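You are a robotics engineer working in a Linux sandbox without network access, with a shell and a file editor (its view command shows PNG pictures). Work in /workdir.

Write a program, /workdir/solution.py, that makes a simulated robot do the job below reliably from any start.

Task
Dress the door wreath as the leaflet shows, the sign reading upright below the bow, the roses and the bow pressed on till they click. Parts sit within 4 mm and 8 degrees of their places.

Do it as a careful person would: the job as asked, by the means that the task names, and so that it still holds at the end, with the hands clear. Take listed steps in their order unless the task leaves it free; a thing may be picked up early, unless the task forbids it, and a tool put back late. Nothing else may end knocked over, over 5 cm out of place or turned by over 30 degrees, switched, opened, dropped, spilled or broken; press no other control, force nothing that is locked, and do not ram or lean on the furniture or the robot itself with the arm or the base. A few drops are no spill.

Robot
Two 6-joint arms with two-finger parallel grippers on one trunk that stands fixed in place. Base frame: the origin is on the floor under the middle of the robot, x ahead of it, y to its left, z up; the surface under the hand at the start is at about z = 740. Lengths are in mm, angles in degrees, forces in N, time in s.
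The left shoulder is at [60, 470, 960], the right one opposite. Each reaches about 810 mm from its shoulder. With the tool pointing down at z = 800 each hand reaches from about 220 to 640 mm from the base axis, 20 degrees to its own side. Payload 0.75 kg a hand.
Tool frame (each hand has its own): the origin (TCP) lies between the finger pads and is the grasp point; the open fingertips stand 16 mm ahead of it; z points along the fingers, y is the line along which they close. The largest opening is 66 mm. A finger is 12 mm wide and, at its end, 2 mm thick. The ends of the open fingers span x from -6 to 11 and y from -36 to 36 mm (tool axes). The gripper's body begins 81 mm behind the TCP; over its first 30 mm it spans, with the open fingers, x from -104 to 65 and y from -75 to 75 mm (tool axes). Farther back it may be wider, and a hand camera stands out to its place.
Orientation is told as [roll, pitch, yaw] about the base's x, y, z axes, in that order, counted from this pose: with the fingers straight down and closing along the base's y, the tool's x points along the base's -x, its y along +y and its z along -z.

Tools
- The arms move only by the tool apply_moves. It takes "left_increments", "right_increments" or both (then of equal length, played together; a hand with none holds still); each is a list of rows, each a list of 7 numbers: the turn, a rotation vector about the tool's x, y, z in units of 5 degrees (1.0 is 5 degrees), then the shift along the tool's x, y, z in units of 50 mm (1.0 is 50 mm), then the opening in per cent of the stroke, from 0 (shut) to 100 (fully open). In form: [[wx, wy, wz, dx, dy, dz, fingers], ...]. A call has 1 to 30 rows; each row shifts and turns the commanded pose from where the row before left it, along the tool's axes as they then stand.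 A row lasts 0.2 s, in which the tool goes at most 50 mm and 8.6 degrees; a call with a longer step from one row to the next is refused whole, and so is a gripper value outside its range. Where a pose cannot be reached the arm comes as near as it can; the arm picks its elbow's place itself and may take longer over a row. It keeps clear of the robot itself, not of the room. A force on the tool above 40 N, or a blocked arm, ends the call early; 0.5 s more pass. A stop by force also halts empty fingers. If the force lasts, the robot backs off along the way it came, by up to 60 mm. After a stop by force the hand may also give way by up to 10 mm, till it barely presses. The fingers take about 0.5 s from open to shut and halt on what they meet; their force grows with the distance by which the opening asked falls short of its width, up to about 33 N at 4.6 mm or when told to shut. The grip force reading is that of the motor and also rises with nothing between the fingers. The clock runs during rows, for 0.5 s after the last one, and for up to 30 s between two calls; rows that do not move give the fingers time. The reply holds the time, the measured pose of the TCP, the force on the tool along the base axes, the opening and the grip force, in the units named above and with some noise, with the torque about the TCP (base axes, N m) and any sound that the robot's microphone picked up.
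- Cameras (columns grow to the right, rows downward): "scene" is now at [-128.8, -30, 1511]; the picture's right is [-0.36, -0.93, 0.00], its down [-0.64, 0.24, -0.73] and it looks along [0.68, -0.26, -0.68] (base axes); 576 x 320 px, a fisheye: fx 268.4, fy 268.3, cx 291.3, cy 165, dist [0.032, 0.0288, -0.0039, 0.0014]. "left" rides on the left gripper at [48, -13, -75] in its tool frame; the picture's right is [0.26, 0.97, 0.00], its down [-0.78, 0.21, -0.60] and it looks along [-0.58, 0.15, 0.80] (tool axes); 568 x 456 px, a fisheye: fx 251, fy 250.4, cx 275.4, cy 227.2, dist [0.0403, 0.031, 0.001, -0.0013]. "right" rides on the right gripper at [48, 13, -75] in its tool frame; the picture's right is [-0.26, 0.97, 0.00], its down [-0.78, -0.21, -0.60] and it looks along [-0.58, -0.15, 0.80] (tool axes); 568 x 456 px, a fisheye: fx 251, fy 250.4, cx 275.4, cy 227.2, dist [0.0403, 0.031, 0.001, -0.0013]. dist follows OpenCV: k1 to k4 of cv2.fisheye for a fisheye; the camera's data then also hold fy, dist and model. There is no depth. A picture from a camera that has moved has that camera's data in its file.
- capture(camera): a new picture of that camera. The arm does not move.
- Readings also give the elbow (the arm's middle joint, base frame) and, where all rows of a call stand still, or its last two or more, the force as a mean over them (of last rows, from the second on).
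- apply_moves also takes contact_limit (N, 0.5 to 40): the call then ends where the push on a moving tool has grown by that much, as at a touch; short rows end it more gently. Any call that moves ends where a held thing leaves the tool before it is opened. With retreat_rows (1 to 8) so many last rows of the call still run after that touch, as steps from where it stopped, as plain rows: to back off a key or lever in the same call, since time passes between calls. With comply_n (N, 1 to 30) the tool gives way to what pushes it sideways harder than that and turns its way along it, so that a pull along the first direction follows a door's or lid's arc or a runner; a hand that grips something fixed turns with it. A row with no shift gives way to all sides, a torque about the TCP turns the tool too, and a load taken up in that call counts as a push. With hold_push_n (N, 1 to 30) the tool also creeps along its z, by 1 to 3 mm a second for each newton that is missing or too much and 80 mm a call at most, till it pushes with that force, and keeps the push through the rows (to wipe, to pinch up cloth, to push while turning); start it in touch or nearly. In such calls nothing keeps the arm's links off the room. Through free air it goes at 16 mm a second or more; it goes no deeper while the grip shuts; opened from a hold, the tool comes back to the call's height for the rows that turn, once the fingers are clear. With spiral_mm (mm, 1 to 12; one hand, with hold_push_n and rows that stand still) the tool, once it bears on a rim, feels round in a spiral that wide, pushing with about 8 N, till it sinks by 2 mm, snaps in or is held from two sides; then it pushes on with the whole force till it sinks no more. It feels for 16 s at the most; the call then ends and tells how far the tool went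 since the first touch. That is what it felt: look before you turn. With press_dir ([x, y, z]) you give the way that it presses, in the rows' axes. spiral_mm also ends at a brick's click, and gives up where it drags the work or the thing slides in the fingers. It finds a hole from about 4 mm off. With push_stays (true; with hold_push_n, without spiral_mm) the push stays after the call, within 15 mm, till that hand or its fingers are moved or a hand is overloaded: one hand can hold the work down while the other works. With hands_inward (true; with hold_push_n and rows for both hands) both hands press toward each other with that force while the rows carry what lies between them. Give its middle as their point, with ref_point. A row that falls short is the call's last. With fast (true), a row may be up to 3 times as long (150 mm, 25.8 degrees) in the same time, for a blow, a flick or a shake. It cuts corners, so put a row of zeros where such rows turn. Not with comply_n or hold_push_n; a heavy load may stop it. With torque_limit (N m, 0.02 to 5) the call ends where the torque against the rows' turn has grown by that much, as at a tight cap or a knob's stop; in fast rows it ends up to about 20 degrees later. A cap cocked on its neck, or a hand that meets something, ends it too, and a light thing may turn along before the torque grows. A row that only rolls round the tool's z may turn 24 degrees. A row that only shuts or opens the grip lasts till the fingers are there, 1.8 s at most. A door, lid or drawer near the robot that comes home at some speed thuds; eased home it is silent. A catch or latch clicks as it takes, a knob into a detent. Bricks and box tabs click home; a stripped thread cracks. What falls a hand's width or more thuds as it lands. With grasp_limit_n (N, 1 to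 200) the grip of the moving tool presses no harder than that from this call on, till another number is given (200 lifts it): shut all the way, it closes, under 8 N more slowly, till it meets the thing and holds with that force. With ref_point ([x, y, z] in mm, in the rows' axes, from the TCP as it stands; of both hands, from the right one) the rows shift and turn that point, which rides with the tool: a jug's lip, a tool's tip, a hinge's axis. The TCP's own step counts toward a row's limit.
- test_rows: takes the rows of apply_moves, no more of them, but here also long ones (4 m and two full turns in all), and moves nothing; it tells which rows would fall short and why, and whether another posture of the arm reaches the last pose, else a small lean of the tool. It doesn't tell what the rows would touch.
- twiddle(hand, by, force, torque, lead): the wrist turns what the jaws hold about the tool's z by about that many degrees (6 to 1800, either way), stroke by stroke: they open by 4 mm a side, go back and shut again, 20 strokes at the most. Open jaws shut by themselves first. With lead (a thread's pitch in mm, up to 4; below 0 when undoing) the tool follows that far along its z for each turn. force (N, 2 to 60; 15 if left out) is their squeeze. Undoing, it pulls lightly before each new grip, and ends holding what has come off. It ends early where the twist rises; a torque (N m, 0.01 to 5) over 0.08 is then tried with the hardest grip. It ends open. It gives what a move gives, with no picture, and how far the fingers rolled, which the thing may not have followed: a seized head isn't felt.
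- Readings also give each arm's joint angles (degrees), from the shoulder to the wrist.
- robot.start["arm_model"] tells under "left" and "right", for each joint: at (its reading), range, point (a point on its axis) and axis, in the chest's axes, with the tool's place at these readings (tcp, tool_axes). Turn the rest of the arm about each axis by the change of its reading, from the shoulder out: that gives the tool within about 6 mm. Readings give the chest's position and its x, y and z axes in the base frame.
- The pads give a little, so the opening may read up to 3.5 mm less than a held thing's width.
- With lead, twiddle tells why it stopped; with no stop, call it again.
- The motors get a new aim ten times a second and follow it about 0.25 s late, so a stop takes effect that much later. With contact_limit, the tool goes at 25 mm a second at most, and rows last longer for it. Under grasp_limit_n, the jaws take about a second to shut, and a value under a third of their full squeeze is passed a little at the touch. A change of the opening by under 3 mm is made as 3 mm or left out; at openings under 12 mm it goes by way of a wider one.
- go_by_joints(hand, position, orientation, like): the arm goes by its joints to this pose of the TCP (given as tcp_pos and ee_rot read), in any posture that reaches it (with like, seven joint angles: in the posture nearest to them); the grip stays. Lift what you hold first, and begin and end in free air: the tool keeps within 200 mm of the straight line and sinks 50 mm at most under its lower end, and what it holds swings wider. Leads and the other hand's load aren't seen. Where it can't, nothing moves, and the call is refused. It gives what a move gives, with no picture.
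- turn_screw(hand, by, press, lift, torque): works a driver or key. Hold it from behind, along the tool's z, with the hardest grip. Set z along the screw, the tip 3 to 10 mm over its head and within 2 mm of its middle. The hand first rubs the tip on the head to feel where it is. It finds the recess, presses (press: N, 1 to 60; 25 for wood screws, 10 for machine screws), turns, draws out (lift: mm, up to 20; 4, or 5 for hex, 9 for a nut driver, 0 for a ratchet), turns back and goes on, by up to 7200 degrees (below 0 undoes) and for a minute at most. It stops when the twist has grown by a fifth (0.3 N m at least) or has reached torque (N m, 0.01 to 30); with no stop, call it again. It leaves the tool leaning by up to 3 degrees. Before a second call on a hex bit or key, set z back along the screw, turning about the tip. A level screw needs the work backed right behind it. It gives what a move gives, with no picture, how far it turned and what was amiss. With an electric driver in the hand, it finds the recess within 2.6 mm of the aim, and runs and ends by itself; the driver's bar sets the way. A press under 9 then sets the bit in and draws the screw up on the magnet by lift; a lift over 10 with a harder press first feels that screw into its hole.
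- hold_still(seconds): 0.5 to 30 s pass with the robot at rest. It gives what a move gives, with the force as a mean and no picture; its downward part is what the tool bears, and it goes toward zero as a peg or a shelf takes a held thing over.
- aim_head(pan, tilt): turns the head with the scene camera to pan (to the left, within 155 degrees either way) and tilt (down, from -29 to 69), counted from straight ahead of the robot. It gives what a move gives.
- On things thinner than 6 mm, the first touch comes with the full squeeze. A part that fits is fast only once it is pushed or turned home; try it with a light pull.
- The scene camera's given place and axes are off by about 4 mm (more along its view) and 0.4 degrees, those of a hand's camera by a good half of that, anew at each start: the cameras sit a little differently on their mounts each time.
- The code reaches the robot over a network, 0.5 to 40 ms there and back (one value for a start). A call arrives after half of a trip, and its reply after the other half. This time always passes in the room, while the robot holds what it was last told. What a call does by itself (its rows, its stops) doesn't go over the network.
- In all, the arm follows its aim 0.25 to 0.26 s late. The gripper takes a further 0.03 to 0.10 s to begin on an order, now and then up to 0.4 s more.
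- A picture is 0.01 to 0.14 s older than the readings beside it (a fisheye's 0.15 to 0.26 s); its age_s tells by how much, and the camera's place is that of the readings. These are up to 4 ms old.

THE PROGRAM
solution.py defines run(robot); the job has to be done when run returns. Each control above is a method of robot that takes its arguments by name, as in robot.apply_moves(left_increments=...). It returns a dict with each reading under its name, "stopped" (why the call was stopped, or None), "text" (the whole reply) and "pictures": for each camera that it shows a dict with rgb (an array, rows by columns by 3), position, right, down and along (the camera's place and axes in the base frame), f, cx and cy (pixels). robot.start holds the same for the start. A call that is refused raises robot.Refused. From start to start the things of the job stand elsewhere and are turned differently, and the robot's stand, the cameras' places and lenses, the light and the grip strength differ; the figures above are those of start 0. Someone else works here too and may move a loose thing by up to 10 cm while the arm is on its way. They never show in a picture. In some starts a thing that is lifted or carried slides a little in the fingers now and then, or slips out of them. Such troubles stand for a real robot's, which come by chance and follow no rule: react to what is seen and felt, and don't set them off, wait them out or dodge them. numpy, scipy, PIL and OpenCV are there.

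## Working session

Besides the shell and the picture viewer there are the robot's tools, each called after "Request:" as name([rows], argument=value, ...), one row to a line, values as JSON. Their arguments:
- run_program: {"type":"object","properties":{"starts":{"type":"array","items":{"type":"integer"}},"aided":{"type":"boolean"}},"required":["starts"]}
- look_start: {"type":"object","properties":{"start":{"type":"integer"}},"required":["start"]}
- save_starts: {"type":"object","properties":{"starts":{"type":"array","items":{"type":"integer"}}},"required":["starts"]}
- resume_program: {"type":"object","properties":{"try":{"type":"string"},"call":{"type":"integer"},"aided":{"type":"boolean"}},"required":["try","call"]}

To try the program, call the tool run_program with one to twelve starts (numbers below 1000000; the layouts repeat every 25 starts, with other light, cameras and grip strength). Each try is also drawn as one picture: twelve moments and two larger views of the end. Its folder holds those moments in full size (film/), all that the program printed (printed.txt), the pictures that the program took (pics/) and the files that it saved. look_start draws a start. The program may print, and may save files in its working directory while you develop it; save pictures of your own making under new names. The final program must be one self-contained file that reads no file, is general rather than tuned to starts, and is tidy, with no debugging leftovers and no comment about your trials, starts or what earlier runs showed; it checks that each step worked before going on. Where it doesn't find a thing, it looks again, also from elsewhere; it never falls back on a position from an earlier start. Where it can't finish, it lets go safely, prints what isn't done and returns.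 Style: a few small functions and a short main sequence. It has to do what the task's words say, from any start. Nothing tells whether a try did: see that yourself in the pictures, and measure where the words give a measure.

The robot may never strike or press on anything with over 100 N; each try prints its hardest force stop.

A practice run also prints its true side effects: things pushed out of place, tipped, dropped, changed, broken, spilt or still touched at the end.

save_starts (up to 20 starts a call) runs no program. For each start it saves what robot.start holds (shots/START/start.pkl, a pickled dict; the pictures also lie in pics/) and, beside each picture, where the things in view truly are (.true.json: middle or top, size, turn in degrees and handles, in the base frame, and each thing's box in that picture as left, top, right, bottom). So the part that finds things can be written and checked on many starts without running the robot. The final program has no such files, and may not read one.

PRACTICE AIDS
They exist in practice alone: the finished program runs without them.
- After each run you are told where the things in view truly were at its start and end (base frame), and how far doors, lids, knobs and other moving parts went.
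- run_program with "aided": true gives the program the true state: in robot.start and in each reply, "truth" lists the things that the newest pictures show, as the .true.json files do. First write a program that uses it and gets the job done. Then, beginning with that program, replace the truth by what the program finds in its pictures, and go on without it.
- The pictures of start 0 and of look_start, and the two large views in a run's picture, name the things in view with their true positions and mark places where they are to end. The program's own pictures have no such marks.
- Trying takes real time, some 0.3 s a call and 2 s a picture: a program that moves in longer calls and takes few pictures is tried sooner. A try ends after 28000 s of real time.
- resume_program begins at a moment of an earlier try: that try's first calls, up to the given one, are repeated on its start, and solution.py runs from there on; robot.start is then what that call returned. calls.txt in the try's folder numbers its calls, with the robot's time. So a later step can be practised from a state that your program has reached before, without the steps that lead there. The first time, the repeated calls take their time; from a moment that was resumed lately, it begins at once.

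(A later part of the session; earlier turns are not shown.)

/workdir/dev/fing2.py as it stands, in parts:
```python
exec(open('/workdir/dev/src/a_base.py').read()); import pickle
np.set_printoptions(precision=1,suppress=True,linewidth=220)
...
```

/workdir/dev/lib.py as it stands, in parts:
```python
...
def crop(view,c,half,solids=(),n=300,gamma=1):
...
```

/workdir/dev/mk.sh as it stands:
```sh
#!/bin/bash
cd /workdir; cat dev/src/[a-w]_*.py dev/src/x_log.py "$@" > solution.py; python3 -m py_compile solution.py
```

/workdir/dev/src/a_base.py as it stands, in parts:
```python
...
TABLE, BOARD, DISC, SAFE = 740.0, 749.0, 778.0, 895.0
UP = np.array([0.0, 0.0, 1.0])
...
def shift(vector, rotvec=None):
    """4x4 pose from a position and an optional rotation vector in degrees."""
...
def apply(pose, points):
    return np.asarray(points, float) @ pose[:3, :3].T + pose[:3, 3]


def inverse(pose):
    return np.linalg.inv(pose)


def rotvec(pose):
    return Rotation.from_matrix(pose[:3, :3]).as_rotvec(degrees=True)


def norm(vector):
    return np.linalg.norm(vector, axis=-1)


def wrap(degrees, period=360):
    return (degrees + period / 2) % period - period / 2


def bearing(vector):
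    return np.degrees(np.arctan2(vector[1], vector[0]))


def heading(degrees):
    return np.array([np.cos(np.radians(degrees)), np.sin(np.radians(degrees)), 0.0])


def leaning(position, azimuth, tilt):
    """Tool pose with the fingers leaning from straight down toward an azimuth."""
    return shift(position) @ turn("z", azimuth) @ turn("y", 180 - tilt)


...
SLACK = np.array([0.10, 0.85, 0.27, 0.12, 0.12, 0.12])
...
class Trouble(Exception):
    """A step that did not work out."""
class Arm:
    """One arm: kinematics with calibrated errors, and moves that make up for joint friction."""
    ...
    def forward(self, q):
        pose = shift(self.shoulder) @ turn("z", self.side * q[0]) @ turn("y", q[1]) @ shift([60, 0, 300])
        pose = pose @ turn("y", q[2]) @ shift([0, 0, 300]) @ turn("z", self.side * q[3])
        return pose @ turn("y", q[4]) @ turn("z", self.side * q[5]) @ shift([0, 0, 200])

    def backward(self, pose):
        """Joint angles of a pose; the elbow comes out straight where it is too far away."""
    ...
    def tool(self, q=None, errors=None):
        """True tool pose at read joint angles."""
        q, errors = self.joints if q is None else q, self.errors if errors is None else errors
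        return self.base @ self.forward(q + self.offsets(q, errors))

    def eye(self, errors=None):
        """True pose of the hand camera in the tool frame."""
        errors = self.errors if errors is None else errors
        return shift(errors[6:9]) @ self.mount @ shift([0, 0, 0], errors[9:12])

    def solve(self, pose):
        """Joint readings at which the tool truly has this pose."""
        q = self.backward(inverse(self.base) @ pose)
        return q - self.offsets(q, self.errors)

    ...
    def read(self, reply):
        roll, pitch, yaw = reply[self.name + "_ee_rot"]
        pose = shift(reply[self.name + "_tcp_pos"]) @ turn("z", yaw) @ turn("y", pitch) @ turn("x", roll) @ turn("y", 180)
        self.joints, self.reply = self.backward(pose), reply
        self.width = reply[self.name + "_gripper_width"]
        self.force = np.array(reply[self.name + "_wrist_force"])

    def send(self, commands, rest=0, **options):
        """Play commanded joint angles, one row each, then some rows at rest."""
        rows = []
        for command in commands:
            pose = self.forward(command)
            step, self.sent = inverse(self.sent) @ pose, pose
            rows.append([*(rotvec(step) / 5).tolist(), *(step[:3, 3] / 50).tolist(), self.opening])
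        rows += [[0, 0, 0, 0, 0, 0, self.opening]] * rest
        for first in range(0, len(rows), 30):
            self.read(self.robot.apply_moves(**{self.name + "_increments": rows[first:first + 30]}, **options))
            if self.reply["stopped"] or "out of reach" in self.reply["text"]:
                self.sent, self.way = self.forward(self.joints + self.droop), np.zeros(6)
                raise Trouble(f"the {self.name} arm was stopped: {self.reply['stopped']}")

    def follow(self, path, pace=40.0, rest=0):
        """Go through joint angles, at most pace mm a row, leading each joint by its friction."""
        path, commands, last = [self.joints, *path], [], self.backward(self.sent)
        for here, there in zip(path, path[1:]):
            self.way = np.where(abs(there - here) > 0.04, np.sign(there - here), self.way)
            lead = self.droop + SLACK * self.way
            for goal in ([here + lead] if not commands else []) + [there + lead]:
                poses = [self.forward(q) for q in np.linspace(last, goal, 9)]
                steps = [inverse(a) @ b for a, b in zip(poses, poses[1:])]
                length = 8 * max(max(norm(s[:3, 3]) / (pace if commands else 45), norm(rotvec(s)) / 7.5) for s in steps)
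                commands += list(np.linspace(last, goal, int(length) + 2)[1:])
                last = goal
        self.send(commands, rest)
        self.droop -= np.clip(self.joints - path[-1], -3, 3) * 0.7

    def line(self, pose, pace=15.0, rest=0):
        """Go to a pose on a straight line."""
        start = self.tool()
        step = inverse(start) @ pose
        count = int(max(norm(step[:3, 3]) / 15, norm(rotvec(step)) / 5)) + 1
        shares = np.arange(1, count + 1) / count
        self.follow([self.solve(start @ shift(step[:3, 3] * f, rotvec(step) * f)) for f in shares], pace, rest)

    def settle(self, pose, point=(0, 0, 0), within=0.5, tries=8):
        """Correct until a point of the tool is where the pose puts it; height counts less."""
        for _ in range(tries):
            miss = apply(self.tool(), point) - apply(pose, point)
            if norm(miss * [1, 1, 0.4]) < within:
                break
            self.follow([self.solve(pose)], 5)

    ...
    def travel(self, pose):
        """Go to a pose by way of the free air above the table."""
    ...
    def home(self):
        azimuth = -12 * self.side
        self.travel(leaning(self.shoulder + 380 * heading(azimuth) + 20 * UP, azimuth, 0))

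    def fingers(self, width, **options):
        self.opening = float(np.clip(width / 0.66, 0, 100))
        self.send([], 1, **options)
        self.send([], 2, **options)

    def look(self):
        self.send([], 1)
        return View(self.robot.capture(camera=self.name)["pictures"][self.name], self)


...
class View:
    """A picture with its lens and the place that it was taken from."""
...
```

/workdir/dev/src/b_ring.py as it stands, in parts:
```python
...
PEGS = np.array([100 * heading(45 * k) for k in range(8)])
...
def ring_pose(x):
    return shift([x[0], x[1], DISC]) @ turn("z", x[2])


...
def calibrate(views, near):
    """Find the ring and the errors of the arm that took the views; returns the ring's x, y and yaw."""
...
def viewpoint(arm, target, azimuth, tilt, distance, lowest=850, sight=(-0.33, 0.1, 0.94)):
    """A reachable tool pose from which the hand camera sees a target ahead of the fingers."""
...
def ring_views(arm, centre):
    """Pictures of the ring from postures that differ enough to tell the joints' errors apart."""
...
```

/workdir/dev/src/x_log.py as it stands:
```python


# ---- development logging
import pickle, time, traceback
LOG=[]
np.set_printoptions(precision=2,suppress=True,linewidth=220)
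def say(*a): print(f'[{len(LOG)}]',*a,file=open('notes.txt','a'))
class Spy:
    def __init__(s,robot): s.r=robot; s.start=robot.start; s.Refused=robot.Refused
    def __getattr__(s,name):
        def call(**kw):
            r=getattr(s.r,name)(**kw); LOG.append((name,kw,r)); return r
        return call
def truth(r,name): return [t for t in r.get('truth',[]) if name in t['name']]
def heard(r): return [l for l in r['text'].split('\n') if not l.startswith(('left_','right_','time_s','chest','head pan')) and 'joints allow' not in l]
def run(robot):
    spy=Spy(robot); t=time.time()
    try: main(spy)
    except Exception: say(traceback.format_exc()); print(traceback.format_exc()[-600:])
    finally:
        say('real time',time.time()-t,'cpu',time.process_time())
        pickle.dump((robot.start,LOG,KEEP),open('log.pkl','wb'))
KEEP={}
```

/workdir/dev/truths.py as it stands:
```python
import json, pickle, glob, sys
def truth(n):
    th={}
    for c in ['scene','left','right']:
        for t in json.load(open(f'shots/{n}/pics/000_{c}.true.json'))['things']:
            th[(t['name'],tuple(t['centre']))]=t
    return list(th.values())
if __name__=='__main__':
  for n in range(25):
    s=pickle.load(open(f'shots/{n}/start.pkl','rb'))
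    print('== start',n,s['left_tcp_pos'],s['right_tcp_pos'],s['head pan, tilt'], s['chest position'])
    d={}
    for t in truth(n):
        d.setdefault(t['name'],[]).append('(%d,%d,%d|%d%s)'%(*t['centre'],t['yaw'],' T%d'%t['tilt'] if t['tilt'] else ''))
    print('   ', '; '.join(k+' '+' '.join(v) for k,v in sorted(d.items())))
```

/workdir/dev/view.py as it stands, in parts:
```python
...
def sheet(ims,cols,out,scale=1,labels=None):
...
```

```bash
cd /workdir; cat > dev/aid.py <<'E'

def setup(robot,names=('left','right')):
    A={n:Arm(robot,n) for n in('left','right')}
    for a in A.values(): a.home()
    robot.aim_head(pan=0,tilt=48)
    for n in names:
        a=A[n]
        while True:
            t=truth(robot.capture(camera='scene'),'vine ring')[0]; c=np.array([*t['centre'][:2],DISC]); ring=ring_pose([c[0],c[1],wrap(t['yaw'],45)])
            V=ring_views(a,c); a.home()
            t2=truth(robot.capture(camera='scene'),'vine ring')[0]
            if t2['centre']==t['centre']: break
        x,sh=calibrate(V,c); a.base=ring@inverse(ring_pose(x)); say(n,x,a.errors,sh)
        KEEP[n]=(a.errors,a.base)
    return A,ring
def save(A,tag,*more):
    pickle.dump(({n:{k:v for k,v in a.__dict__.items() if k!='robot'} for n,a in A.items()},more),open(f'ck_{tag}.pkl','wb')); say('checkpoint',tag)
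def load(robot,path):
    D,more=pickle.load(open(path,'rb')); A={}
    for n,d in D.items(): A[n]=Arm.__new__(Arm); A[n].__dict__.update(d); A[n].robot=robot
    return (A,*more)
def pickt(r,name,near):
    T=truth(r,name)
    return min(T,key=lambda t:norm(np.array(t['centre'])-near)) if T else None
def now(robot,name,near,cam='scene'): return pickt(robot.capture(camera=cam),name,near)
def show(t): return None if t is None else (t['centre'],t['yaw'],t.get('tilt'),t.get('foot_top_z'))
def holding(point,where,az,tilt):
    return leaning(where,az,tilt)@shift(-np.array(point,float))
def state(a,point=(0,0,0)): return apply(a.tool(),point),'F',a.force,'w',a.width,a.reply[a.name+'_grip_force'],heard(a.reply)
def down(a,pose,point=(0,0,0),above=12):
    a.travel(shift(UP*(above+10))@pose); a.line(shift(UP*above)@pose,8); a.settle(shift(UP*above)@pose,point); a.line(pose,6); a.settle(pose,point)
def jac(a,q):
    T=a.forward(q); J=np.zeros((6,6))
    for i in range(6):
        T2=a.forward(q+np.eye(6)[i]*1e-3); J[:3,i]=(T2[:3,3]-T[:3,3])/np.radians(1e-3)/1000; J[3:,i]=rotvec(T2@inverse(T))/1e-3
    return J
def torque(a): return jac(a,a.joints).T@np.r_[a.force,a.reply[a.name+'_wrist_torque']]
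E
cat > dev/e2.py <<'E'
def main(robot):
    A,ring=setup(robot); a=A['left']; C=np.array([10.5,0,16]); save(A,'cal',ring)
    a.fingers(0)
    spot=np.array([570,ring[1,3]+170,BOARD]); rng=np.random.default_rng(0); D=[]
    for tilt,pt in((30,C),(0,[5,0,16])):
        az=bearing(spot-a.shoulder); P=holding(pt,spot,az,tilt)
        down(a,shift(UP*5)@P,pt); say('hover',*state(a,pt))
        u=a.backward(a.sent); q5=a.solve(shift(UP*5)@P)
        for d in (3,1,-1,-3,-6):
            a.send([u+a.solve(shift(UP*d)@P)-q5],1); say(tilt,d,*state(a,pt),'du',a.backward(a.sent)-a.joints,'tau',torque(a))
        q=a.joints; J=jac(a,q)
        for k in range(14):
            F=np.r_[rng.uniform(-5,5,2),-rng.uniform(10,25),rng.uniform(-.2,.2,3)]
            du=J.T@F/np.array([3,4.3,4,2,2.3,1])
            a.send([q+du+a.droop*[0,1,1,0,1,0]],2); D.append((a.backward(a.sent)-a.joints,torque(a))); say(F[:3],*state(a,pt),D[-1])
        a.send([u+a.solve(shift(UP*d)@P)-q5 for d in(0,15,30)])
    KEEP['D']=D
    t=now(robot,'rosette',[504,244,754]); p=np.array([*t['centre'][:2],BOARD]); say(show(t))
    a.fingers(30); P=holding(C,p+UP*4,bearing(p-a.shoulder),30); down(a,P,C); say(*state(a,C)); a.look()
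    a.fingers(0,grasp_limit_n=15); say(*state(a,C)); a.look(); say(show(pickt(a.reply,'rosette',p)))
    a.line(shift(UP*40)@P); a.look(); say(*state(a,C),show(pickt(a.reply,'rosette',p)))
    peg=apply(ring,PEGS[3]); Q=holding(C,peg+UP*4,bearing(peg-a.shoulder),30)
    down(a,shift(UP*22)@Q,C); a.look(); say('over',peg,*state(a,C),show(pickt(a.reply,'rosette',peg)))
    for d in(17,12,7,2,-2):
        a.line(shift(UP*d)@Q,4); say(d,*state(a,C),show(pickt(a.reply,'rosette',peg)))
    a.look(); a.fingers(28); say(*state(a,C),show(pickt(a.reply,'rosette',peg))); a.line(shift(UP*40)@Q); a.look(); say(show(pickt(a.reply,'rosette',peg)))
    a.fingers(66); a.home()
E
dev/mk.sh dev/aid.py dev/e2.py
```

```text
(no output)
```

Request:
run_program(starts=[7], aided=true)

```text
start 7: the program ran to its end; ended at 272 s after 230 calls; force stops 0; side effects: none; picture: runs/010_start7/film.png
truly, at the start (base frame, mm): vine ring middle [490.0, 30.0, 772.0], turned -90.0 degrees; leaf rosette middle [640.0, 388.0, 754.0], turned 120.0 degrees; leaf rosette middle [638.0, 245.0, 754.0], turned 99.0 degrees; leaf rosette middle [503.0, 362.0, 754.0], turned -40.0 degrees; leaf rosette middle [504.0, 244.0, 754.0], turned -15.0 degrees; welcome sign middle [380.0, 295.0, 761.0], turned -90.0 degrees; hanging loop middle [612.0, -170.0, 754.0], turned -90.0 degrees; red rose head middle [343.0, -170.0, 771.0], turned 90.0 degrees; red rose head middle [402.0, -406.0, 762.0], turned 89.0 degrees; red rose head middle [331.0, -318.0, 771.0], turned 75.0 degrees; red rose head middle [455.0, -228.0, 771.0], turned -13.0 degrees; white rose head middle [548.0, -330.0, 769.0], turned -108.0 degrees; white rose head middle [503.0, -138.0, 769.0], turned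 54.0 degrees; white rose head middle [447.0, -330.0, 769.0], turned -90.0 degrees; gold bow middle [654.0, -273.0, 763.0], turned -58.0 degrees; wreath board middle [495.0, 30.0, 749.0], turned -90.0 degrees
truly, at the end (base frame, mm): vine ring middle [490.0, 31.0, 772.0], turned -90.0 degrees; leaf rosette middle [640.0, 388.0, 754.0], turned 120.0 degrees; leaf rosette middle [638.0, 245.0, 754.0], turned 99.0 degrees; leaf rosette middle [503.0, 362.0, 754.0], turned -40.0 degrees; leaf rosette middle [424.0, 101.0, 780.0], turned -27.0 degrees; welcome sign middle [380.0, 295.0, 761.0], turned -90.0 degrees; hanging loop middle [612.0, -170.0, 754.0], turned -90.0 degrees; red rose head middle [343.0, -170.0, 771.0], turned 90.0 degrees; red rose head middle [402.0, -406.0, 762.0], turned 89.0 degrees; red rose head middle [331.0, -318.0, 771.0], turned 75.0 degrees; red rose head middle [455.0, -228.0, 771.0], turned -13.0 degrees; white rose head middle [548.0, -330.0, 769.0], turned -108.0 degrees; white rose head middle [503.0, -138.0, 769.0], turned 54.0 degrees; white rose head middle [447.0, -330.0, 769.0], turned -90.0 degrees; gold bow middle [654.0, -273.0, 763.0], turned -58.0 degrees; folded pink t-shirt middle [495.0, 575.0, 771.0], turned -89.0 degrees
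```

```bash
cd /workdir; cut -c1-230 runs/010_start7/notes.txt | awk 'NR<12 || (NR>22 && NR<31) || NR>42'; python3 - <<'E'
import pickle,numpy as np
np.set_printoptions(precision=2,suppress=True,linewidth=200)
s,L,K=pickle.load(open('runs/010_start7/log.pkl','rb'))
D=np.array(K['D'])
for j in range(6):
    p=np.polyfit(D[:,0,j],D[:,1,j],1); print(j,p,np.std(D[:,1,j]-np.polyval(p,D[:,0,j])),np.ptp(D[:,0,j]))
E
```

```text
[45] left [490.77  28.47   0.05] [-0.41 -0.44  0.19  1.67 -0.55 -2.43 -0.45 -0.23  1.52 -0.14  0.07  0.09  0.05 -0.05  0.13] 0.7366304784881383
[79] right [489.38  29.92  -0.07] [-0.05  0.05 -0.53  0.08  1.23 -1.07 -1.43 -1.23 -2.65 -0.14  0.1   0.08  0.01  0.04 -0.15] 0.7057894736842105
[79] checkpoint cal
[101] hover [570.97 199.86 755.02] F [ 2.2 -0.8 -4.3] w 0.0 23.5 []
[102] 30 3 [571.2  199.24 755.72] F [-0.4  0.9 -2.6] w 0.0 23.4 [] du [-0.07 -1.05 -0.47 -0.55 -0.25 -0.12] tau [-0.42  1.85  1.34  0.05  0.6   0.08]
[103] 30 1 [572.42 198.53 756.72] F [ 0.9 -0.3 -2. ] w 0.0 22.7 [] du [-0.08 -0.78 -0.47 -0.46 -0.13 -0.22] tau [-0.19  1.16  0.49  0.07  0.22  0.09]
[104] 30 -1 [573.42 198.12 757.33] F [ 0.1 -0.1 -1. ] w 0.0 23.3 [] du [-0.08 -0.53 -0.47 -0.41 -0.08 -0.26] tau [-0.03  0.73  0.46  0.06  0.26  0.05]
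[105] 30 -3 [573.89 197.91 757.63] F [-0.1  0.7  0.4] w 0.0 22.5 [] du [-0.08 -0.26 -0.55 -0.37 -0.07 -0.3 ] tau [-0.36  0.03  0.2   0.01  0.22  0.04]
[106] 30 -6 [574.38 196.59 758.36] F [-3.1  1.  -0.1] w 0.0 23.5 [] du [-0.07  0.11 -0.49 -1.26 -0.28  0.89] tau [ 0.39  0.82  1.36 -0.03  0.72 -0.07]
[107] [  1.37  -2.3  -10.61] [569.14 194.72 751.69] F [ 0.2 -0.8  2.1] w 0.0 23.1 [] (array([ 0.03,  0.3 ,  0.32, -1.54,  0.04,  1.12]), array([ 0.36, -1.47, -1.04, -0.01, -0.46, -0.04]))
[108] [  1.07   2.29 -18.15] [568.62 195.15 750.66] F [ 7.1 -5.  11.4] w 0.0 23.2 [] (array([-0.7 ,  1.38,  1.24, -1.04,  0.5 ,  0.18]), array([ 0.53, -8.17, -6.8 ,  0.12, -2.52,  0.07]))
[120] [  4.49  -0.4  -21.37] [568.33 195.38 750.67] F [ 1.9 -1.6 14.9] w 0.0 23.3 [] (array([-0.61,  1.67,  0.85, -1.23,  0.48,  0.54]), array([ 0.35, -8.91, -5.59, -0.04, -1.72, -0.07]))
[139] hover [570.33 200.07 754.39] F [-12.    6.1   2.2] w 0.0 23.4 []
[140] 0 3 [570.11 199.75 752.31] F [-12.2   6.7   1.8] w 0.0 23.1 [] du [-0.15  0.23 -0.46 -0.43 -0.03  0.09] tau [-0.11  1.64  3.34 -0.06  2.76 -0.02]
[141] 0 1 [570.32 199.55 751.81] F [-8.9  4.3  2.2] w 0.0 23.3 [] du [-0.15  0.27 -0.26 -0.43 -0.28  0.08] tau [ 0.21  0.83  2.31  0.03  2.16 -0.  ]
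[142] 0 -1 [570.52 199.45 751.31] F [-10.9   5.7   4.7] w 0.0 23.4 [] du [-0.15  0.34 -0.09 -0.43 -0.51  0.09] tau [ 0.01 -0.13  2.28 -0.01  2.67  0.01]
[143] 0 -3 [570.85 199.34 751.31] F [-13.4   7.5   7.1] w 0.0 23.0 [] du [-0.15  0.54 -0.11 -0.43 -0.6   0.09] tau [-0.2  -0.97  2.4  -0.13  3.24 -0.01]
[144] 0 -6 [571.25 199.44 751.21] F [-17.5   9.5  11.8] w 0.0 23.0 [] du [-0.12  0.72  0.11 -0.43 -0.99  0.12] tau [-0.12 -3.    2.12 -0.03  3.97 -0.01]
[145] [ -0.85   2.34 -20.67] [571.29 199.62 751.13] F [ 7.8 -4.6 20.9] w 0.0 23.8 [] (array([-0.3 ,  2.04,  1.8 , -0.31, -0.13,  0.1 ]), array([  0.26, -13.83,  -8.4 ,  -0.06,  -1.64,  -0.01]))
[158] [ -0.11   4.76 -21.64] [571.48 199.36 751.18] F [10.  -6.5 22.4] w 0.0 23.2 [] (array([-0.63,  2.25,  1.76, -0.93,  0.07,  0.14]), array([  0.66, -15.16,  -9.53,   0.14,  -2.11,  -0.03]))
[160] ([504.0, 244.0, 754.0], -15.0, 0, [749.0, 760.0])
[183] [507.06 243.31 755.65] F [ 2.   1.4 20.8] w 30.1 0.5 []
[187] [505.71 242.78 753.76] F [ 1.1  0.  16.6] w 14.7 15.1 []
[189] ([507.0, 243.0, 754.0], -17.0, 0, [749.0, 760.0])
[192] [490.86 247.41 775.3 ] F [-0.5  1.1 -5.4] w 14.6 14.2 [] ([493.0, 248.0, 776.0], -17.0, 2, [769.0, 783.0])
[214] over [419.29 100.71 778.  ] [419.98  99.89 805.78] F [ 4.6 -4.7 -2.9] w 14.6 14.4 [] ([422.0, 100.0, 807.0], -35.0, 1, [801.0, 814.0])
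[215] 17 [419.5  101.38 797.98] F [-0.2 -0.2  3.4] w 14.6 14.6 [] ([421.0, 101.0, 799.0], -35.0, 0, [793.0, 805.0])
[216] 12 [419.5  100.73 793.4 ] F [-0.4  0.3  3. ] w 14.6 14.6 [] ([421.0, 100.0, 795.0], -35.0, 1, [789.0, 801.0])
[217] 7 [419.89  99.8  789.7 ] F [ 0.5 -0.2  3.1] w 14.6 14.3 [] ([421.0, 99.0, 791.0], -35.0, 1, [785.0, 797.0])
[218] 2 [419.8  100.32 784.2 ] F [ 1.3 -0.9  2.8] w 14.6 14.3 [] ([422.0, 100.0, 786.0], -35.0, 1, [780.0, 792.0])
[219] -2 [419.8  100.49 780.7 ] F [ 3.  -2.3  3.1] w 14.6 13.9 [] ([421.0, 100.0, 782.0], -35.0, 1, [776.0, 789.0])
[223] [419.3   99.98 780.6 ] F [-0.4 -0.2  1.4] w 27.4 0.0 [] ([424.0, 101.0, 780.0], -26.0, 0, [775.0, 786.0])
[226] ([424.0, 101.0, 780.0], -27.0, 0, [775.0, 786.0])
[230] real time 111.52498722076416 cpu 8.230199468
0 [-1.05 -0.23] 0.24360281263114694 2.004489606580041
1 [-4.5  -2.58] 1.5465507545577748 2.366141950527492
2 [-3.73 -0.95] 1.488146349973086 1.872413596403696
3 [-0.17 -0.2 ] 0.15019597337200424 1.432393704784075
4 [-1.96 -0.62] 0.7879296182899492 2.019015502929985
5 [0.   0.01] 0.0408662261324113 1.196340129232902
```

```bash
cd /workdir; python3 - <<'E'
import re
s=open('dev/src/a_base.py').read()
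s=s.replace("""        self.send(commands, rest)
        self.droop -= np.clip(self.joints - path[-1], -3, 3) * 0.7
""","""        self.send(commands, rest)
        if free:
            self.droop -= np.clip(self.joints - path[-1], -1, 1) * 0.7
""").replace("def follow(self, path, pace=40.0, rest=0):","def follow(self, path, pace=40.0, rest=0, free=True):").replace("def line(self, pose, pace=15.0, rest=0):","def line(self, pose, pace=15.0, rest=0, free=True):").replace("for f in shares], pace, rest)","for f in shares], pace, rest, free)")
open('dev/src/a_base.py','w').write(s)
s=open('dev/aid.py').read()
s=s.replace("a.line(pose,6); a.settle(pose,point)","a.line(pose,6,free=False)")
s+='''
STIFF=np.array([1,4.5,3.8,1e9,1.5,1e9])
def push(a,pose,F):
    q=a.solve(pose); du=jac(a,q).T@np.r_[0,0,-F,0,0,0]/STIFF
    a.send([q+a.droop+SLACK*a.way+du],1)
'''
open('dev/aid.py','w').write(s)
E
cat > dev/e3.py <<'E'
def main(robot):
    A,ring=load(robot,'/workdir/runs/010_start7/ck_cal.pkl'); a=A['right']; G=np.array([5,0,2.])
    for name,p0,k,h,off in(('red rose',[455,-228,771],5,33,0),('white rose',[503,-138,769],4,31,1.5),('red rose',[343,-170,771],7,28,3)):
      try:
        t=now(robot,name,p0); p=np.array([*t['centre'][:2],BOARD+2]); say(name,show(t),t['size'])
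        tilt=30 if norm((p-a.shoulder)[:2])>330 else 0
        P=holding(G,p+UP*h,bearing(p-a.shoulder)+(15 if norm((p-a.shoulder)[:2])<500 else 0),tilt)
        a.fingers(66); down(a,P,G,40); a.look(); say(*state(a,G),show(pickt(a.reply,name,p)))
        a.fingers(0,grasp_limit_n=20); a.look(); say(*state(a,G),show(pickt(a.reply,name,p)))
        a.line(shift(UP*40)@P); a.look(); say(*state(a,G),show(pickt(a.reply,name,p)))
        peg=apply(ring,PEGS[k]); Q=holding(G,peg+UP*h+off*heading(45),bearing(peg-a.shoulder),tilt)
        a.travel(shift(UP*40)@Q); a.line(shift(UP*24)@Q,6); a.settle(shift(UP*24)@Q,G); a.look(); say('over',peg,*state(a,G),show(pickt(a.reply,name,peg)))
        for d in(19,15,11,7):
            a.line(shift(UP*d)@Q,4,free=False); say(d,*state(a,G),show(pickt(a.reply,name,peg)))
        for F in(4,8,12,16,20,24):
            push(a,shift(UP*7)@Q,F); say('F',F,*state(a,G),show(pickt(a.reply,name,peg)))
        a.look(); push(a,a.tool(),0); a.fingers(66); say(*state(a,G),show(pickt(a.reply,name,peg))); a.line(shift(UP*50)@Q); a.look(); say(show(pickt(a.reply,name,peg)),show(pickt(a.reply,'vine',peg)))
      except Trouble as e: say(e); a.fingers(66)
    a.home()
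E
dev/mk.sh dev/aid.py dev/e3.py; sed -n 78,80p runs/010_start7/calls.txt
```

```text
78 104.7 s apply_moves
79 104.7 s capture
80 107.9 s apply_moves
```

Request:
resume_program(try="010_start7", call=79, aided=true)

```text
start 7: the program ran to its end; ended at 149 s after 45 calls; force stops 0; side effects: wr red4 is still touched; picture: runs/011_start7/film.png
truly, at the start (base frame, mm): vine ring middle [490.0, 30.0, 772.0], turned -90.0 degrees; leaf rosette middle [640.0, 388.0, 754.0], turned 120.0 degrees; leaf rosette middle [638.0, 245.0, 754.0], turned 99.0 degrees; leaf rosette middle [503.0, 362.0, 754.0], turned -40.0 degrees; leaf rosette middle [504.0, 244.0, 754.0], turned -15.0 degrees; welcome sign middle [380.0, 295.0, 761.0], turned -90.0 degrees; hanging loop middle [612.0, -170.0, 754.0], turned -90.0 degrees; red rose head middle [343.0, -170.0, 771.0], turned 90.0 degrees; red rose head middle [402.0, -406.0, 762.0], turned 89.0 degrees; red rose head middle [331.0, -318.0, 771.0], turned 75.0 degrees; red rose head middle [455.0, -228.0, 771.0], turned -13.0 degrees; white rose head middle [548.0, -330.0, 769.0], turned -108.0 degrees; white rose head middle [503.0, -138.0, 769.0], turned 54.0 degrees; white rose head middle [447.0, -330.0, 769.0], turned -90.0 degrees; gold bow middle [654.0, -273.0, 763.0], turned -58.0 degrees; wreath board middle [495.0, 30.0, 749.0], turned -90.0 degrees
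truly, at the end (base frame, mm): vine ring middle [491.0, 30.0, 773.0], turned -90.0 degrees; leaf rosette middle [640.0, 388.0, 754.0], turned 120.0 degrees; leaf rosette middle [638.0, 245.0, 754.0], turned 99.0 degrees; leaf rosette middle [503.0, 362.0, 754.0], turned -40.0 degrees; leaf rosette middle [504.0, 244.0, 754.0], turned -15.0 degrees; welcome sign middle [380.0, 295.0, 761.0], turned -90.0 degrees; hanging loop middle [612.0, -170.0, 754.0], turned -90.0 degrees; red rose head middle [343.0, -170.0, 771.0], turned 90.0 degrees; red rose head middle [402.0, -406.0, 762.0], turned 89.0 degrees; red rose head middle [331.0, -318.0, 771.0], turned 75.0 degrees; red rose head middle [420.0, -40.0, 808.0], turned -10.0 degrees; white rose head middle [503.0, -138.0, 769.0], turned 54.0 degrees; white rose head middle [447.0, -330.0, 769.0], turned -90.0 degrees; gold bow middle [654.0, -273.0, 763.0], turned -58.0 degrees; wreath board middle [495.0, 30.0, 749.0], turned -90.0 degrees; folded pink t-shirt middle [495.0, 575.0, 771.0], turned -89.0 degrees
le "solution.py", line 152, in send
    self.read(self.robot.apply_moves(**{self.name + "_increments": rows[first:first + 30]}, **options))
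              ~~~~~~~~~~~~~~~~~~~~~~^^^^^^^^^^^^^^^^^^^^^^^^^^^^^^^^^^^^^^^^^^^^^^^^^^^^^^^^^^^^^^^^^^
  File "solution.py", line 474, in call
    r=getattr(s.r,name)(**kw); LOG.append((name,kw,r)); return r
           ~~~~~~~~~~~~^^
Refused: row 1 steps farther than a row can; nothing moved
```

```bash
cd /workdir; cut -c1-250 runs/011_start7/notes.txt | head -22
```

```text
[1] red rose ([455.0, -228.0, 771.0], -13.0, 0, [749.0, 792.0]) [54.0, 54.0, 43.0]
[17] [ 454.96 -228.48  782.39] F [ 0.5 -0.1  2.2] w 65.9 0.2 [] ([455.0, -228.0, 771.0], -13.0, 0, [749.0, 792.0])
[21] [ 454.65 -228.59  781.69] F [-0.8 -1.   2.4] w 52.5 19.8 [] ([455.0, -228.0, 771.0], -13.0, 1, [749.0, 793.0])
[24] [ 454.49 -228.03  823.93] F [-0.4  0.3 -5.1] w 52.5 19.1 [] ([455.0, -227.0, 813.0], -13.0, 1, [791.0, 836.0])
[32] over [419.29 -40.71 778.  ] [419.14 -40.39 834.98] F [ 5.7  9.3 -2.2] w 52.5 19.5 [] ([420.0, -39.0, 825.0], -9.0, 1, [803.0, 847.0])
[33] 19 [419.28 -41.07 829.85] F [1.5 0.9 2.8] w 52.5 19.5 [] ([420.0, -40.0, 820.0], -9.0, 1, [798.0, 842.0])
[34] 15 [420.44 -40.68 826.82] F [-0.6 -1.5  2.9] w 52.5 19.3 [] ([421.0, -39.0, 817.0], -9.0, 1, [794.0, 839.0])
[35] 11 [421.08 -39.45 826.28] F [-1.4 -1.7  5.5] w 52.5 19.2 [] ([422.0, -38.0, 816.0], -9.0, 2, [794.0, 839.0])
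[36] 7 [419.59 -40.45 820.39] F [1.1 0.4 4.4] w 52.5 19.4 [] ([420.0, -39.0, 810.0], -10.0, 2, [787.0, 833.0])
[37] F 4 [419.56 -40.63 819.59] F [1.4 1.3 9.8] w 52.5 19.7 [] ([420.0, -39.0, 809.0], -10.0, 2, [787.0, 832.0])
[38] F 8 [419.55 -40.71 819.18] F [ 3.5  3.7 14. ] w 52.5 19.3 [] ([420.0, -39.0, 809.0], -10.0, 1, [787.0, 832.0])
[39] F 12 [419.02 -41.11 818.2 ] F [ 2.3  2.2 15.4] w 52.5 19.3 ['heard: snap'] ([420.0, -40.0, 808.0], -10.0, 1, [786.0, 831.0])
[40] F 16 [419.1  -41.29 818.1 ] F [-1.1 -0.1 20.1] w 52.5 19.3 [] ([420.0, -40.0, 808.0], -10.0, 1, [786.0, 830.0])
[41] F 20 [419.2  -41.29 818.  ] F [ 5.3  5.9 25. ] w 52.5 18.6 [] ([420.0, -40.0, 808.0], -10.0, 1, [786.0, 830.0])
[42] F 24 [419.31 -41.81 817.71] F [ 5.3  5.4 27.4] w 52.5 19.0 [] ([420.0, -40.0, 808.0], -10.0, 0, [786.0, 830.0])
[44] Traceback (most recent call last):
  File "solution.py", line 480, in run
    try: main(spy)
         ~~~~^^^^^
  File "solution.py", line 544, in main
    a.look(); push(a,a.tool(),0); a.fingers(66); say(*state(a,G),show(pickt(a.reply,name,peg))); a.line(shift(UP*50)@Q); a.look(); say(show(pickt(a.reply,name,peg)),show(pickt(a.reply,'vine',peg)))
              ~~~~^^^^^^^^^^^^^^
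```

```bash
cd /workdir; python3 - <<'E'
s=open('dev/src/a_base.py').read()
a=s.index("    def send(self"); b=s.index("    def line(self")
s=s[:a]+'''    def send(self, commands, pace=40.0, rest=0, **options):
        """Play commanded joint angles at no more than pace mm a row, then some rows at rest."""
        rows = []
        for command in commands:
            last = self.backward(self.sent)
            poses = [self.forward(q) for q in np.linspace(last, command, 9)]
            steps = [inverse(a) @ b for a, b in zip(poses, poses[1:])]
            length = 8 * max(max(norm(step[:3, 3]) / (pace if rows else 45), norm(rotvec(step)) / 7.5) for step in steps)
            for q in np.linspace(last, command, int(length) + 2)[1:]:
                step, self.sent = inverse(self.sent) @ self.forward(q), self.forward(q)
                rows.append([*(rotvec(step) / 5).tolist(), *(step[:3, 3] / 50).tolist(), self.opening])
        rows += [[0, 0, 0, 0, 0, 0, self.opening]] * rest
        for first in range(0, len(rows), 30):
            self.read(self.robot.apply_moves(**{self.name + "_increments": rows[first:first + 30]}, **options))
            if self.reply["stopped"] or "out of reach" in self.reply["text"]:
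                self.sent, self.way = self.forward(self.joints + self.droop), np.zeros(6)
                raise Trouble(f"the {self.name} arm was stopped: {self.reply['stopped']}")

    def follow(self, path, pace=40.0, rest=0, free=True):
        """Go through joint angles, leading each joint by its friction."""
        path, commands = [self.joints, *path], []
        for here, there in zip(path, path[1:]):
            self.way = np.where(abs(there - here) > 0.04, np.sign(there - here), self.way)
            commands += [q + self.droop + SLACK * self.way for q in ([there] if commands else [here, there])]
        self.send(commands, pace, rest)
        if free:
            self.droop -= np.clip(self.joints - path[-1], -1, 1) * 0.7

'''+s[b:]
s=s.replace("self.send([], 1, **options)","self.send([], rest=1, **options)").replace("self.send([], 2, **options)","self.send([], rest=2, **options)").replace("self.send([], 1)","self.send([], rest=1)")
open('dev/src/a_base.py','w').write(s)
s=open('dev/aid.py').read()
s=s.replace("+du],1)","+du],rest=1)")
open('dev/aid.py','w').write(s)
s=open('dev/e3.py').read()
s=s.replace("(('red rose',[455,-228,771],5,33,0),('white rose',[503,-138,769],4,31,1.5),('red rose',[343,-170,771],7,28,3))","(('red rose',[455,-228,771],5,24,2),('white rose',[503,-138,769],4,31,3),('white rose',[447,-330,769],6,20,4),('red rose',[343,-170,771],7,37,5))").replace("for F in(4,8,12,16,20,24)","for F in(6,12,18)").replace("for d in(19,15,11,7)","for d in(15,11,7)").replace("+off*heading(45)","+off*heading(45+90*k)")
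open('dev/e3.py','w').write(s)
E
dev/mk.sh dev/aid.py dev/e3.py
```

```text
(no output)
```

Request:
resume_program(try="010_start7", call=79, aided=true)

```text
start 7: the program ran to its end; ended at 309 s after 199 calls; force stops 0; side effects: none; picture: runs/012_start7/film.png
truly, at the start (base frame, mm): vine ring middle [490.0, 30.0, 772.0], turned -90.0 degrees; leaf rosette middle [640.0, 388.0, 754.0], turned 120.0 degrees; leaf rosette middle [638.0, 245.0, 754.0], turned 99.0 degrees; leaf rosette middle [503.0, 362.0, 754.0], turned -40.0 degrees; leaf rosette middle [504.0, 244.0, 754.0], turned -15.0 degrees; welcome sign middle [380.0, 295.0, 761.0], turned -90.0 degrees; hanging loop middle [612.0, -170.0, 754.0], turned -90.0 degrees; red rose head middle [343.0, -170.0, 771.0], turned 90.0 degrees; red rose head middle [402.0, -406.0, 762.0], turned 89.0 degrees; red rose head middle [331.0, -318.0, 771.0], turned 75.0 degrees; red rose head middle [455.0, -228.0, 771.0], turned -13.0 degrees; white rose head middle [548.0, -330.0, 769.0], turned -108.0 degrees; white rose head middle [503.0, -138.0, 769.0], turned 54.0 degrees; white rose head middle [447.0, -330.0, 769.0], turned -90.0 degrees; gold bow middle [654.0, -273.0, 763.0], turned -58.0 degrees; wreath board middle [495.0, 30.0, 749.0], turned -90.0 degrees
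truly, at the end (base frame, mm): vine ring middle [489.0, 33.0, 772.0], turned -94.0 degrees; leaf rosette middle [640.0, 387.0, 754.0], turned 120.0 degrees; leaf rosette middle [638.0, 245.0, 754.0], turned 99.0 degrees; leaf rosette middle [503.0, 362.0, 754.0], turned -40.0 degrees; leaf rosette middle [504.0, 244.0, 754.0], turned -15.0 degrees; welcome sign middle [380.0, 295.0, 761.0], turned -90.0 degrees; hanging loop middle [612.0, -170.0, 754.0], turned -90.0 degrees; red rose head middle [646.0, -28.0, 771.0], turned 90.0 degrees; red rose head middle [402.0, -406.0, 762.0], turned 89.0 degrees; red rose head middle [331.0, -318.0, 771.0], turned 75.0 degrees; red rose head middle [414.0, -33.0, 808.0], turned -13.0 degrees; white rose head middle [548.0, -330.0, 769.0], turned -109.0 degrees; white rose head middle [389.0, 40.0, 807.0], turned 70.0 degrees; white rose head middle [483.0, -66.0, 807.0], turned -84.0 degrees; gold bow middle [654.0, -273.0, 763.0], turned -59.0 degrees; folded pink t-shirt middle [495.0, 575.0, 771.0], turned -89.0 degrees
```

```bash
cd /workdir; cut -c1-200 runs/012_start7/notes.txt | sed 's/\.0\b//g'
```

```text
[1] red rose ([455, -228, 771], -13, 0, [749, 792]) [54, 54, 43]
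[17] [ 454.79 -228.86  773.39] F [1.2 0.1 1.4] w 65.9 0 [] ([455, -228, 771], -13, 0, [749, 792])
[21] [ 455.18 -229.18  773.06] F [1.9 0.2 5.4] w 49.4 17.7 [] ([455, -228, 771], -13, 0, [749, 793])
[24] [ 454.51 -228.58  814.27] F [-1.5 -0.4 -4. ] w 49.4 18.2 [] ([455, -228, 812], -13, 0, [790, 834])
[32] over [419.29 -40.71 778.  ] [417.87 -38.84 826.44] F [ 5.   8.3 -2.4] w 49.4 18.3 [] ([418, -38, 825], -9, 0, [803, 847])
[33] 15 [417.93 -39.84 817.21] F [2.2 1.1 3. ] w 49.4 18 [] ([418, -39, 815], -9, 0, [793, 837])
[34] 11 [419.42 -38.74 817.06] F [-6.3 -8.2  6.5] w 49.4 18.3 [] ([420, -38, 815], -9, 1, [793, 838])
[35] 7 [419.88 -39.2  811.46] F [-2.2 -4.4  4.1] w 49.4 18 [] ([420, -38, 810], -9, 1, [788, 832])
[36] F 6 [419.96 -39.38 811.06] F [-0.7 -1.8 10.7] w 49.4 18.2 [] ([420, -38, 809], -10, 0, [787, 831])
[37] F 12 [419.98 -39.39 810.96] F [-0.2 -1.9 16.4] w 49.4 18.2 [] ([420, -38, 809], -10, 0, [787, 831])
[38] F 18 [420.1  -39.92 809.56] F [ 3.4  2.7 19.6] w 49.4 18.1 ['heard: snap'] ([420, -39, 808], -10, 0, [786, 830])
[43] [420.86 -39.23 809.63] F [0.9 0.3 0.2] w 65.9 0.1 [] ([421, -38, 808], -10, 0, [787, 830])
[46] ([421, -38, 808], -10, 0, [787, 830]) ([492, 32, 772], -91, 0, [749, 796])
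[47] white rose ([503, -138, 769], 54, 0, [749, 790]) [47, 47, 41]
[64] [ 501.85 -138.72  780.9 ] F [ 0.1 -0.3  3. ] w 65.9 0 [] ([503, -138, 769], 54, 0, [749, 790])
[68] [ 500.94 -138.52  779.9 ] F [-1.2 -0.8  1.2] w 44.2 18.2 [] ([502, -137, 770], 53, 1, [749, 790])
[71] [ 500.68 -137.75  821.27] F [-0.2  0.4 -5.1] w 44.2 18.3 [] ([502, -137, 811], 53, 1, [790, 832])
[85] over [390.  30. 778.] [391.65  32.13 832.68] F [1.2 0.8 1.9] w 44.2 18.3 [] ([393, 34, 824], 73, 1, [803, 845])
[86] 15 [392.87  32.06 824.36] F [1.2 1.5 2.3] w 44.2 18.1 [] ([394, 34, 815], 72, 1, [794, 836])
[87] 11 [392.93  32.55 823.14] F [0.4 0.  6.5] w 44.2 18.2 [] ([394, 34, 814], 73, 1, [793, 835])
[88] 7 [392.44  32.56 817.63] F [-0.4  0.3  3.3] w 44.2 17.8 [] ([393, 35, 808], 73, 1, [787, 829])
[89] F 6 [392.75  33.1  817.3 ] F [ 1.7  2.2 10.8] w 44.2 18.3 [] ([393, 35, 808], 73, 0, [788, 829])
[90] F 12 [392.77  32.99 817.1 ] F [ 1.4  4.3 17.5] w 44.2 17.7 [] ([393, 35, 808], 73, 0, [787, 828])
[91] F 18 [392.66  32.59 816.01] F [ 3.   4.9 22.8] w 44.2 17.5 ['heard: snap'] ([393, 35, 807], 73, 0, [787, 827])
[96] [392.69  33.71 816.18] F [2.5 3.8 0.6] w 65.9 0 [] ([393, 35, 807], 73, 0, [787, 827])
[99] ([393, 35, 807], 73, 0, [787, 827]) ([493, 33, 772], -91, 0, [749, 796])
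[100] white rose ([447, -330, 769], -90, 0, [749, 790]) [47, 47, 41]
[117] [ 446.05 -329.13  770.8 ] F [ 0.  -0.2  1.8] w 65.9 0 [] ([447, -330, 769], -90, 0, [749, 790])
[121] [ 445.46 -331.27  769.64] F [-1.8 -0.5  3. ] w 41.9 18.6 [] ([446, -330, 770], -90, 2, [748, 791])
[124] [ 447.92 -330.91  813.33] F [-0.4  1.7 -3.1] w 41.9 19.3 [] ([449, -330, 813], -90, 3, [791, 835])
[134] over [490. -70. 778.] [487.43 -72.75 822.79] F [ 0.5 -0.3 -3.6] w 41.9 19 [] ([489, -71, 823], -82, 2, [802, 845])
[135] 15 [487.42 -71.57 814.15] F [-2.9 -1.3  3.9] w 41.9 19.6 [] ([489, -70, 815], -82, 2, [793, 836])
[136] 11 [488.05 -70.89 812.4 ] F [3.1 3.8 4.1] w 41.9 18.9 [] ([490, -69, 813], -82, 3, [791, 835])
[137] 7 [487.36 -71.19 807.99] F [-3.2 -3.1  6.3] w 41.9 18.8 [] ([489, -69, 809], -82, 3, [787, 831])
[138] F 6 [487.26 -71.29 807.49] F [ 1.8  1.2 10.6] w 41.9 18.8 [] ([489, -69, 808], -82, 3, [786, 830])
[139] F 12 [486.93 -71.72 805.92] F [ 1.2 -0.1 15.1] w 41.9 18.6 ['heard: snap'] ([488, -70, 807], -82, 3, [785, 829])
[140] F 18 [487.01 -71.91 805.83] F [ 5.7  3.6 24. ] w 41.9 18.8 [] ([488, -70, 807], -82, 3, [785, 829])
[145] [488.24 -73.03 806.23] F [-0.7 -1.7  0.2] w 65.8 0.1 [] ([483, -66, 807], -84, 0, [787, 827])
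[148] ([483, -66, 807], -84, 0, [787, 827]) ([489, 33, 772], -94, 0, [749, 796])
[149] red rose ([343, -170, 771], 90, 0, [749, 792]) [54, 54, 43]
[166] [ 342.96 -169.67  787.51] F [1.7 0.7 1.2] w 65.9 0.1 [] ([343, -170, 771], 90, 0, [749, 792])
[170] [ 343.31 -171.65  786.81] F [-2.5 -0.4  4.6] w 52.3 19.5 [] ([343, -171, 771], 90, 0, [749, 793])
[173] [ 342.46 -171.15  829.13] F [-1.5  0.6 -4.1] w 52.3 19.3 [] ([342, -171, 813], 90, 1, [791, 835])
[183] over [560.71 -40.71 778.  ] [564.22 -44.08 839.62] F [-10.4  -8.1  -0.3] w 52.3 19.2 [] ([564, -44, 823], 68, 0, [801, 845])
[184] 15 [565.77 -44.39 832.5 ] F [0.5 1.3 3.5] w 52.3 19.6 [] ([566, -44, 816], 68, 0, [794, 838])
[185] 11 [565.81 -43.86 828.88] F [2.4 1.5 2.1] w 52.3 19.2 [] ([566, -44, 812], 68, 1, [790, 834])
[186] 7 [565.81 -43.86 824.88] F [ 0.8 -0.4  2.2] w 52.3 19.6 [] ([566, -44, 808], 68, 0, [786, 830])
[187] F 6 [565.72 -44.12 822.77] F [ 5.6  2.9 10.4] w 52.3 19.1 [] ([566, -44, 806], 68, 0, [785, 828])
[188] F 12 [565.7  -44.2  822.57] F [ 0.6  0.7 16.1] w 52.3 20 [] ([566, -44, 806], 68, 1, [784, 828])
[189] F 18 [565.76 -44.47 822.37] F [ 6.6  4.3 22.3] w 52.3 19.4 [] ([566, -44, 806], 68, 1, [784, 828])
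[194] [566.05 -44.88 822.98] F [-4.  -4.2  0.2] w 65.9 0.1 [] ([571, -45, 802], 64, 18, [770, 834])
[197] ([646, -28, 771], 90, 180, [749, 792]) ([489, 33, 772], -94, 0, [749, 796])
[199] real time 99.8702380657196 cpu 3.454525479
```

```bash
cd /workdir; cat > dev/e4.py <<'E'
def main(robot):
    A,ring=load(robot,'/workdir/runs/010_start7/ck_cal.pkl'); out={}
    for n,name,p in(('right','bow',[654,-273,765]),('right','loop',[612,-170,755]),('right','red',[455,-228,773]),('right','white',[548,-330,771]),('left','rosette',[504,244,755]),('left','sign',[380,295,763])):
        a=A[n]; p=np.array(p,float); toward=bearing(p-a.shoulder); out[name]=[]
        for swing,tilt in((0,-10),(-50,25),(-25,40),(0,45),(25,40),(50,25),(0,15)):
            pose=viewpoint(a,p,toward+swing,tilt,130,lowest=812)
            if pose is None: continue
            a.travel(pose); v=a.look(); out[name].append(v)
        if name=='white': a.home()
    for a in A.values(): a.robot=None
    pickle.dump({k:[(v.rgb,v.pose(),v.focus,v.centre,v.dist) for v in V] for k,V in out.items()},open('views.pkl','wb'))
E
dev/mk.sh dev/aid.py dev/e4.py; cat dev/view.py | head -30
```

```text
import pickle, cv2, numpy as np, sys, glob
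def caps(run):
    d=glob.glob(f'/workdir/runs/{run}*')[0]
    L=pickle.load(open(d+'/log.pkl','rb'))
    return [(e[1],e[4]['pictures'][e[1]],e[3]) for e in L if e[0]=='cap']
def sheet(ims,cols,out,scale=1,labels=None):
    ims=[cv2.resize(np.ascontiguousarray(i),None,fx=scale,fy=scale,interpolation=cv2.INTER_CUBIC) for i in ims]
    h=max(i.shape[0] for i in ims); w=max(i.shape[1] for i in ims)
    rows=(len(ims)+cols-1)//cols
    S=np.zeros((rows*h,cols*w,3),np.uint8)
    for k,i in enumerate(ims):
        if i.ndim==2: i=np.dstack([i]*3)
        S[k//cols*h:k//cols*h+i.shape[0],k%cols*w:k%cols*w+i.shape[1]]=i
        if labels: cv2.putText(S,str(labels[k]),(k%cols*w+3,k//cols*h+16),0,0.55,(255,255,0),2)
    cv2.imwrite(out,S[...,::-1])
if __name__=='__main__':
    C=caps(sys.argv[1]); cols=int(sys.argv[2]); sc=float(sys.argv[3]); idx=[int(a) for a in sys.argv[4:]] or range(len(C))
    sheet([C[i][1]['rgb'][::-1,::-1] if C[i][0]!='scene' else C[i][1]['rgb'] for i in idx],cols,'/workdir/tmp/a.png',sc,list(idx))
```

Request:
resume_program(try="010_start7", call=79, aided=true)

```text
start 7: the program ran to its end; ended at 367 s after 180 calls; force stops 0; side effects: none; picture: runs/013_start7/film.png
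truly, at the start (base frame, mm): vine ring middle [490.0, 30.0, 772.0], turned -90.0 degrees; leaf rosette middle [640.0, 388.0, 754.0], turned 120.0 degrees; leaf rosette middle [638.0, 245.0, 754.0], turned 99.0 degrees; leaf rosette middle [503.0, 362.0, 754.0], turned -40.0 degrees; leaf rosette middle [504.0, 244.0, 754.0], turned -15.0 degrees; welcome sign middle [380.0, 295.0, 761.0], turned -90.0 degrees; hanging loop middle [612.0, -170.0, 754.0], turned -90.0 degrees; red rose head middle [343.0, -170.0, 771.0], turned 90.0 degrees; red rose head middle [402.0, -406.0, 762.0], turned 89.0 degrees; red rose head middle [331.0, -318.0, 771.0], turned 75.0 degrees; red rose head middle [455.0, -228.0, 771.0], turned -13.0 degrees; white rose head middle [548.0, -330.0, 769.0], turned -108.0 degrees; white rose head middle [503.0, -138.0, 769.0], turned 54.0 degrees; white rose head middle [447.0, -330.0, 769.0], turned -90.0 degrees; gold bow middle [654.0, -273.0, 763.0], turned -58.0 degrees; wreath board middle [495.0, 30.0, 749.0], turned -90.0 degrees
truly, at the end (base frame, mm): vine ring middle [490.0, 30.0, 772.0], turned -90.0 degrees; leaf rosette middle [640.0, 388.0, 754.0], turned 120.0 degrees; leaf rosette middle [638.0, 245.0, 754.0], turned 99.0 degrees; leaf rosette middle [503.0, 362.0, 754.0], turned -40.0 degrees; leaf rosette middle [504.0, 244.0, 754.0], turned -15.0 degrees; welcome sign middle [380.0, 295.0, 761.0], turned -90.0 degrees; hanging loop middle [612.0, -170.0, 754.0], turned -90.0 degrees; red rose head middle [343.0, -170.0, 771.0], turned 90.0 degrees; red rose head middle [402.0, -406.0, 762.0], turned 89.0 degrees; red rose head middle [331.0, -318.0, 771.0], turned 75.0 degrees; red rose head middle [455.0, -228.0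, 771.0], turned -13.0 degrees; white rose head middle [548.0, -330.0, 769.0], turned -108.0 degrees; white rose head middle [503.0, -138.0, 769.0], turned 54.0 degrees; white rose head middle [447.0, -330.0, 769.0], turned -90.0 degrees; gold bow middle [654.0, -273.0, 763.0], turned -58.0 degrees; wreath board middle [495.0, 30.0, 749.0], turned -90.0 degrees
```

```bash
cd /workdir; cat >> dev/lib.py <<'E'
def mkview(rgb,pose,focus,centre,dist):
    v=View.__new__(View); v.rgb,v.given,v.focus,v.centre,v.dist,v.arm=rgb,pose,focus,centre,dist,None
    v.smooth=cv2.GaussianBlur(rgb.astype(np.float32)/255,(0,0),0.6); return v
def loadviews(path): return {k:[mkview(*v) for v in V] for k,V in pickle.load(open(path,'rb')).items()}
E
cat > tmp/v1.py <<'E'
exec(open('/workdir/dev/lib.py').read())
D=loadviews('runs/013_start7/views.pkl')
P={'bow':[654,-273,765],'loop':[612,-170,755],'red':[455,-228,773],'white':[548,-330,771],'rosette':[504,244,755]}
ims=[]
for k,p in P.items():
    V=D[k]; print(k,[v.pose()[:3,3].round()-p for v in V])
    row=[crop(v,np.array(p,float),52 if k in('bow','loop','rosette') else 36,n=270,gamma=.7) for v in V[:6]]
    ims+=row+[row[0]*0]*(6-len(row))
sheet(ims,6,'tmp/a.png')
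E
python3 tmp/v1.py
```

```text
bow [array([-75.,  63., 101.]), array([-128.,   29.,   80.]), array([-103.,  -78.,   79.]), array([-46., -85., 104.]), array([-79., -10., 119.])]
loop [array([-91.,  52., 112.]), array([-146.,    7.,   90.]), array([ -98., -108.,   89.]), array([-33., -97., 109.]), array([-79., -27., 129.])]
red [array([-23.,   1., 131.]), array([-82.,  39.,  94.]), array([-121.,   -1.,   71.]), array([-221., -106.,  115.]), array([-74., -92.,  73.]), array([-23., -87.,  95.]), array([-66., -27., 108.])]
white [array([-21.,   7., 131.]), array([-68.,  61.,  96.]), array([-117.,   33.,   72.]), array([-97., -70.,  74.]), array([-44., -77.,  97.]), array([-73.,  -9., 109.])]
rosette [array([-27.,  -4., 147.]), array([-39.,  97., 105.]), array([-103.,  102.,   84.]), array([-253.,   92.,  126.]), array([-143.,  -15.,   85.]), array([-87., -56., 107.]), array([-81.,  26., 121.])]
```

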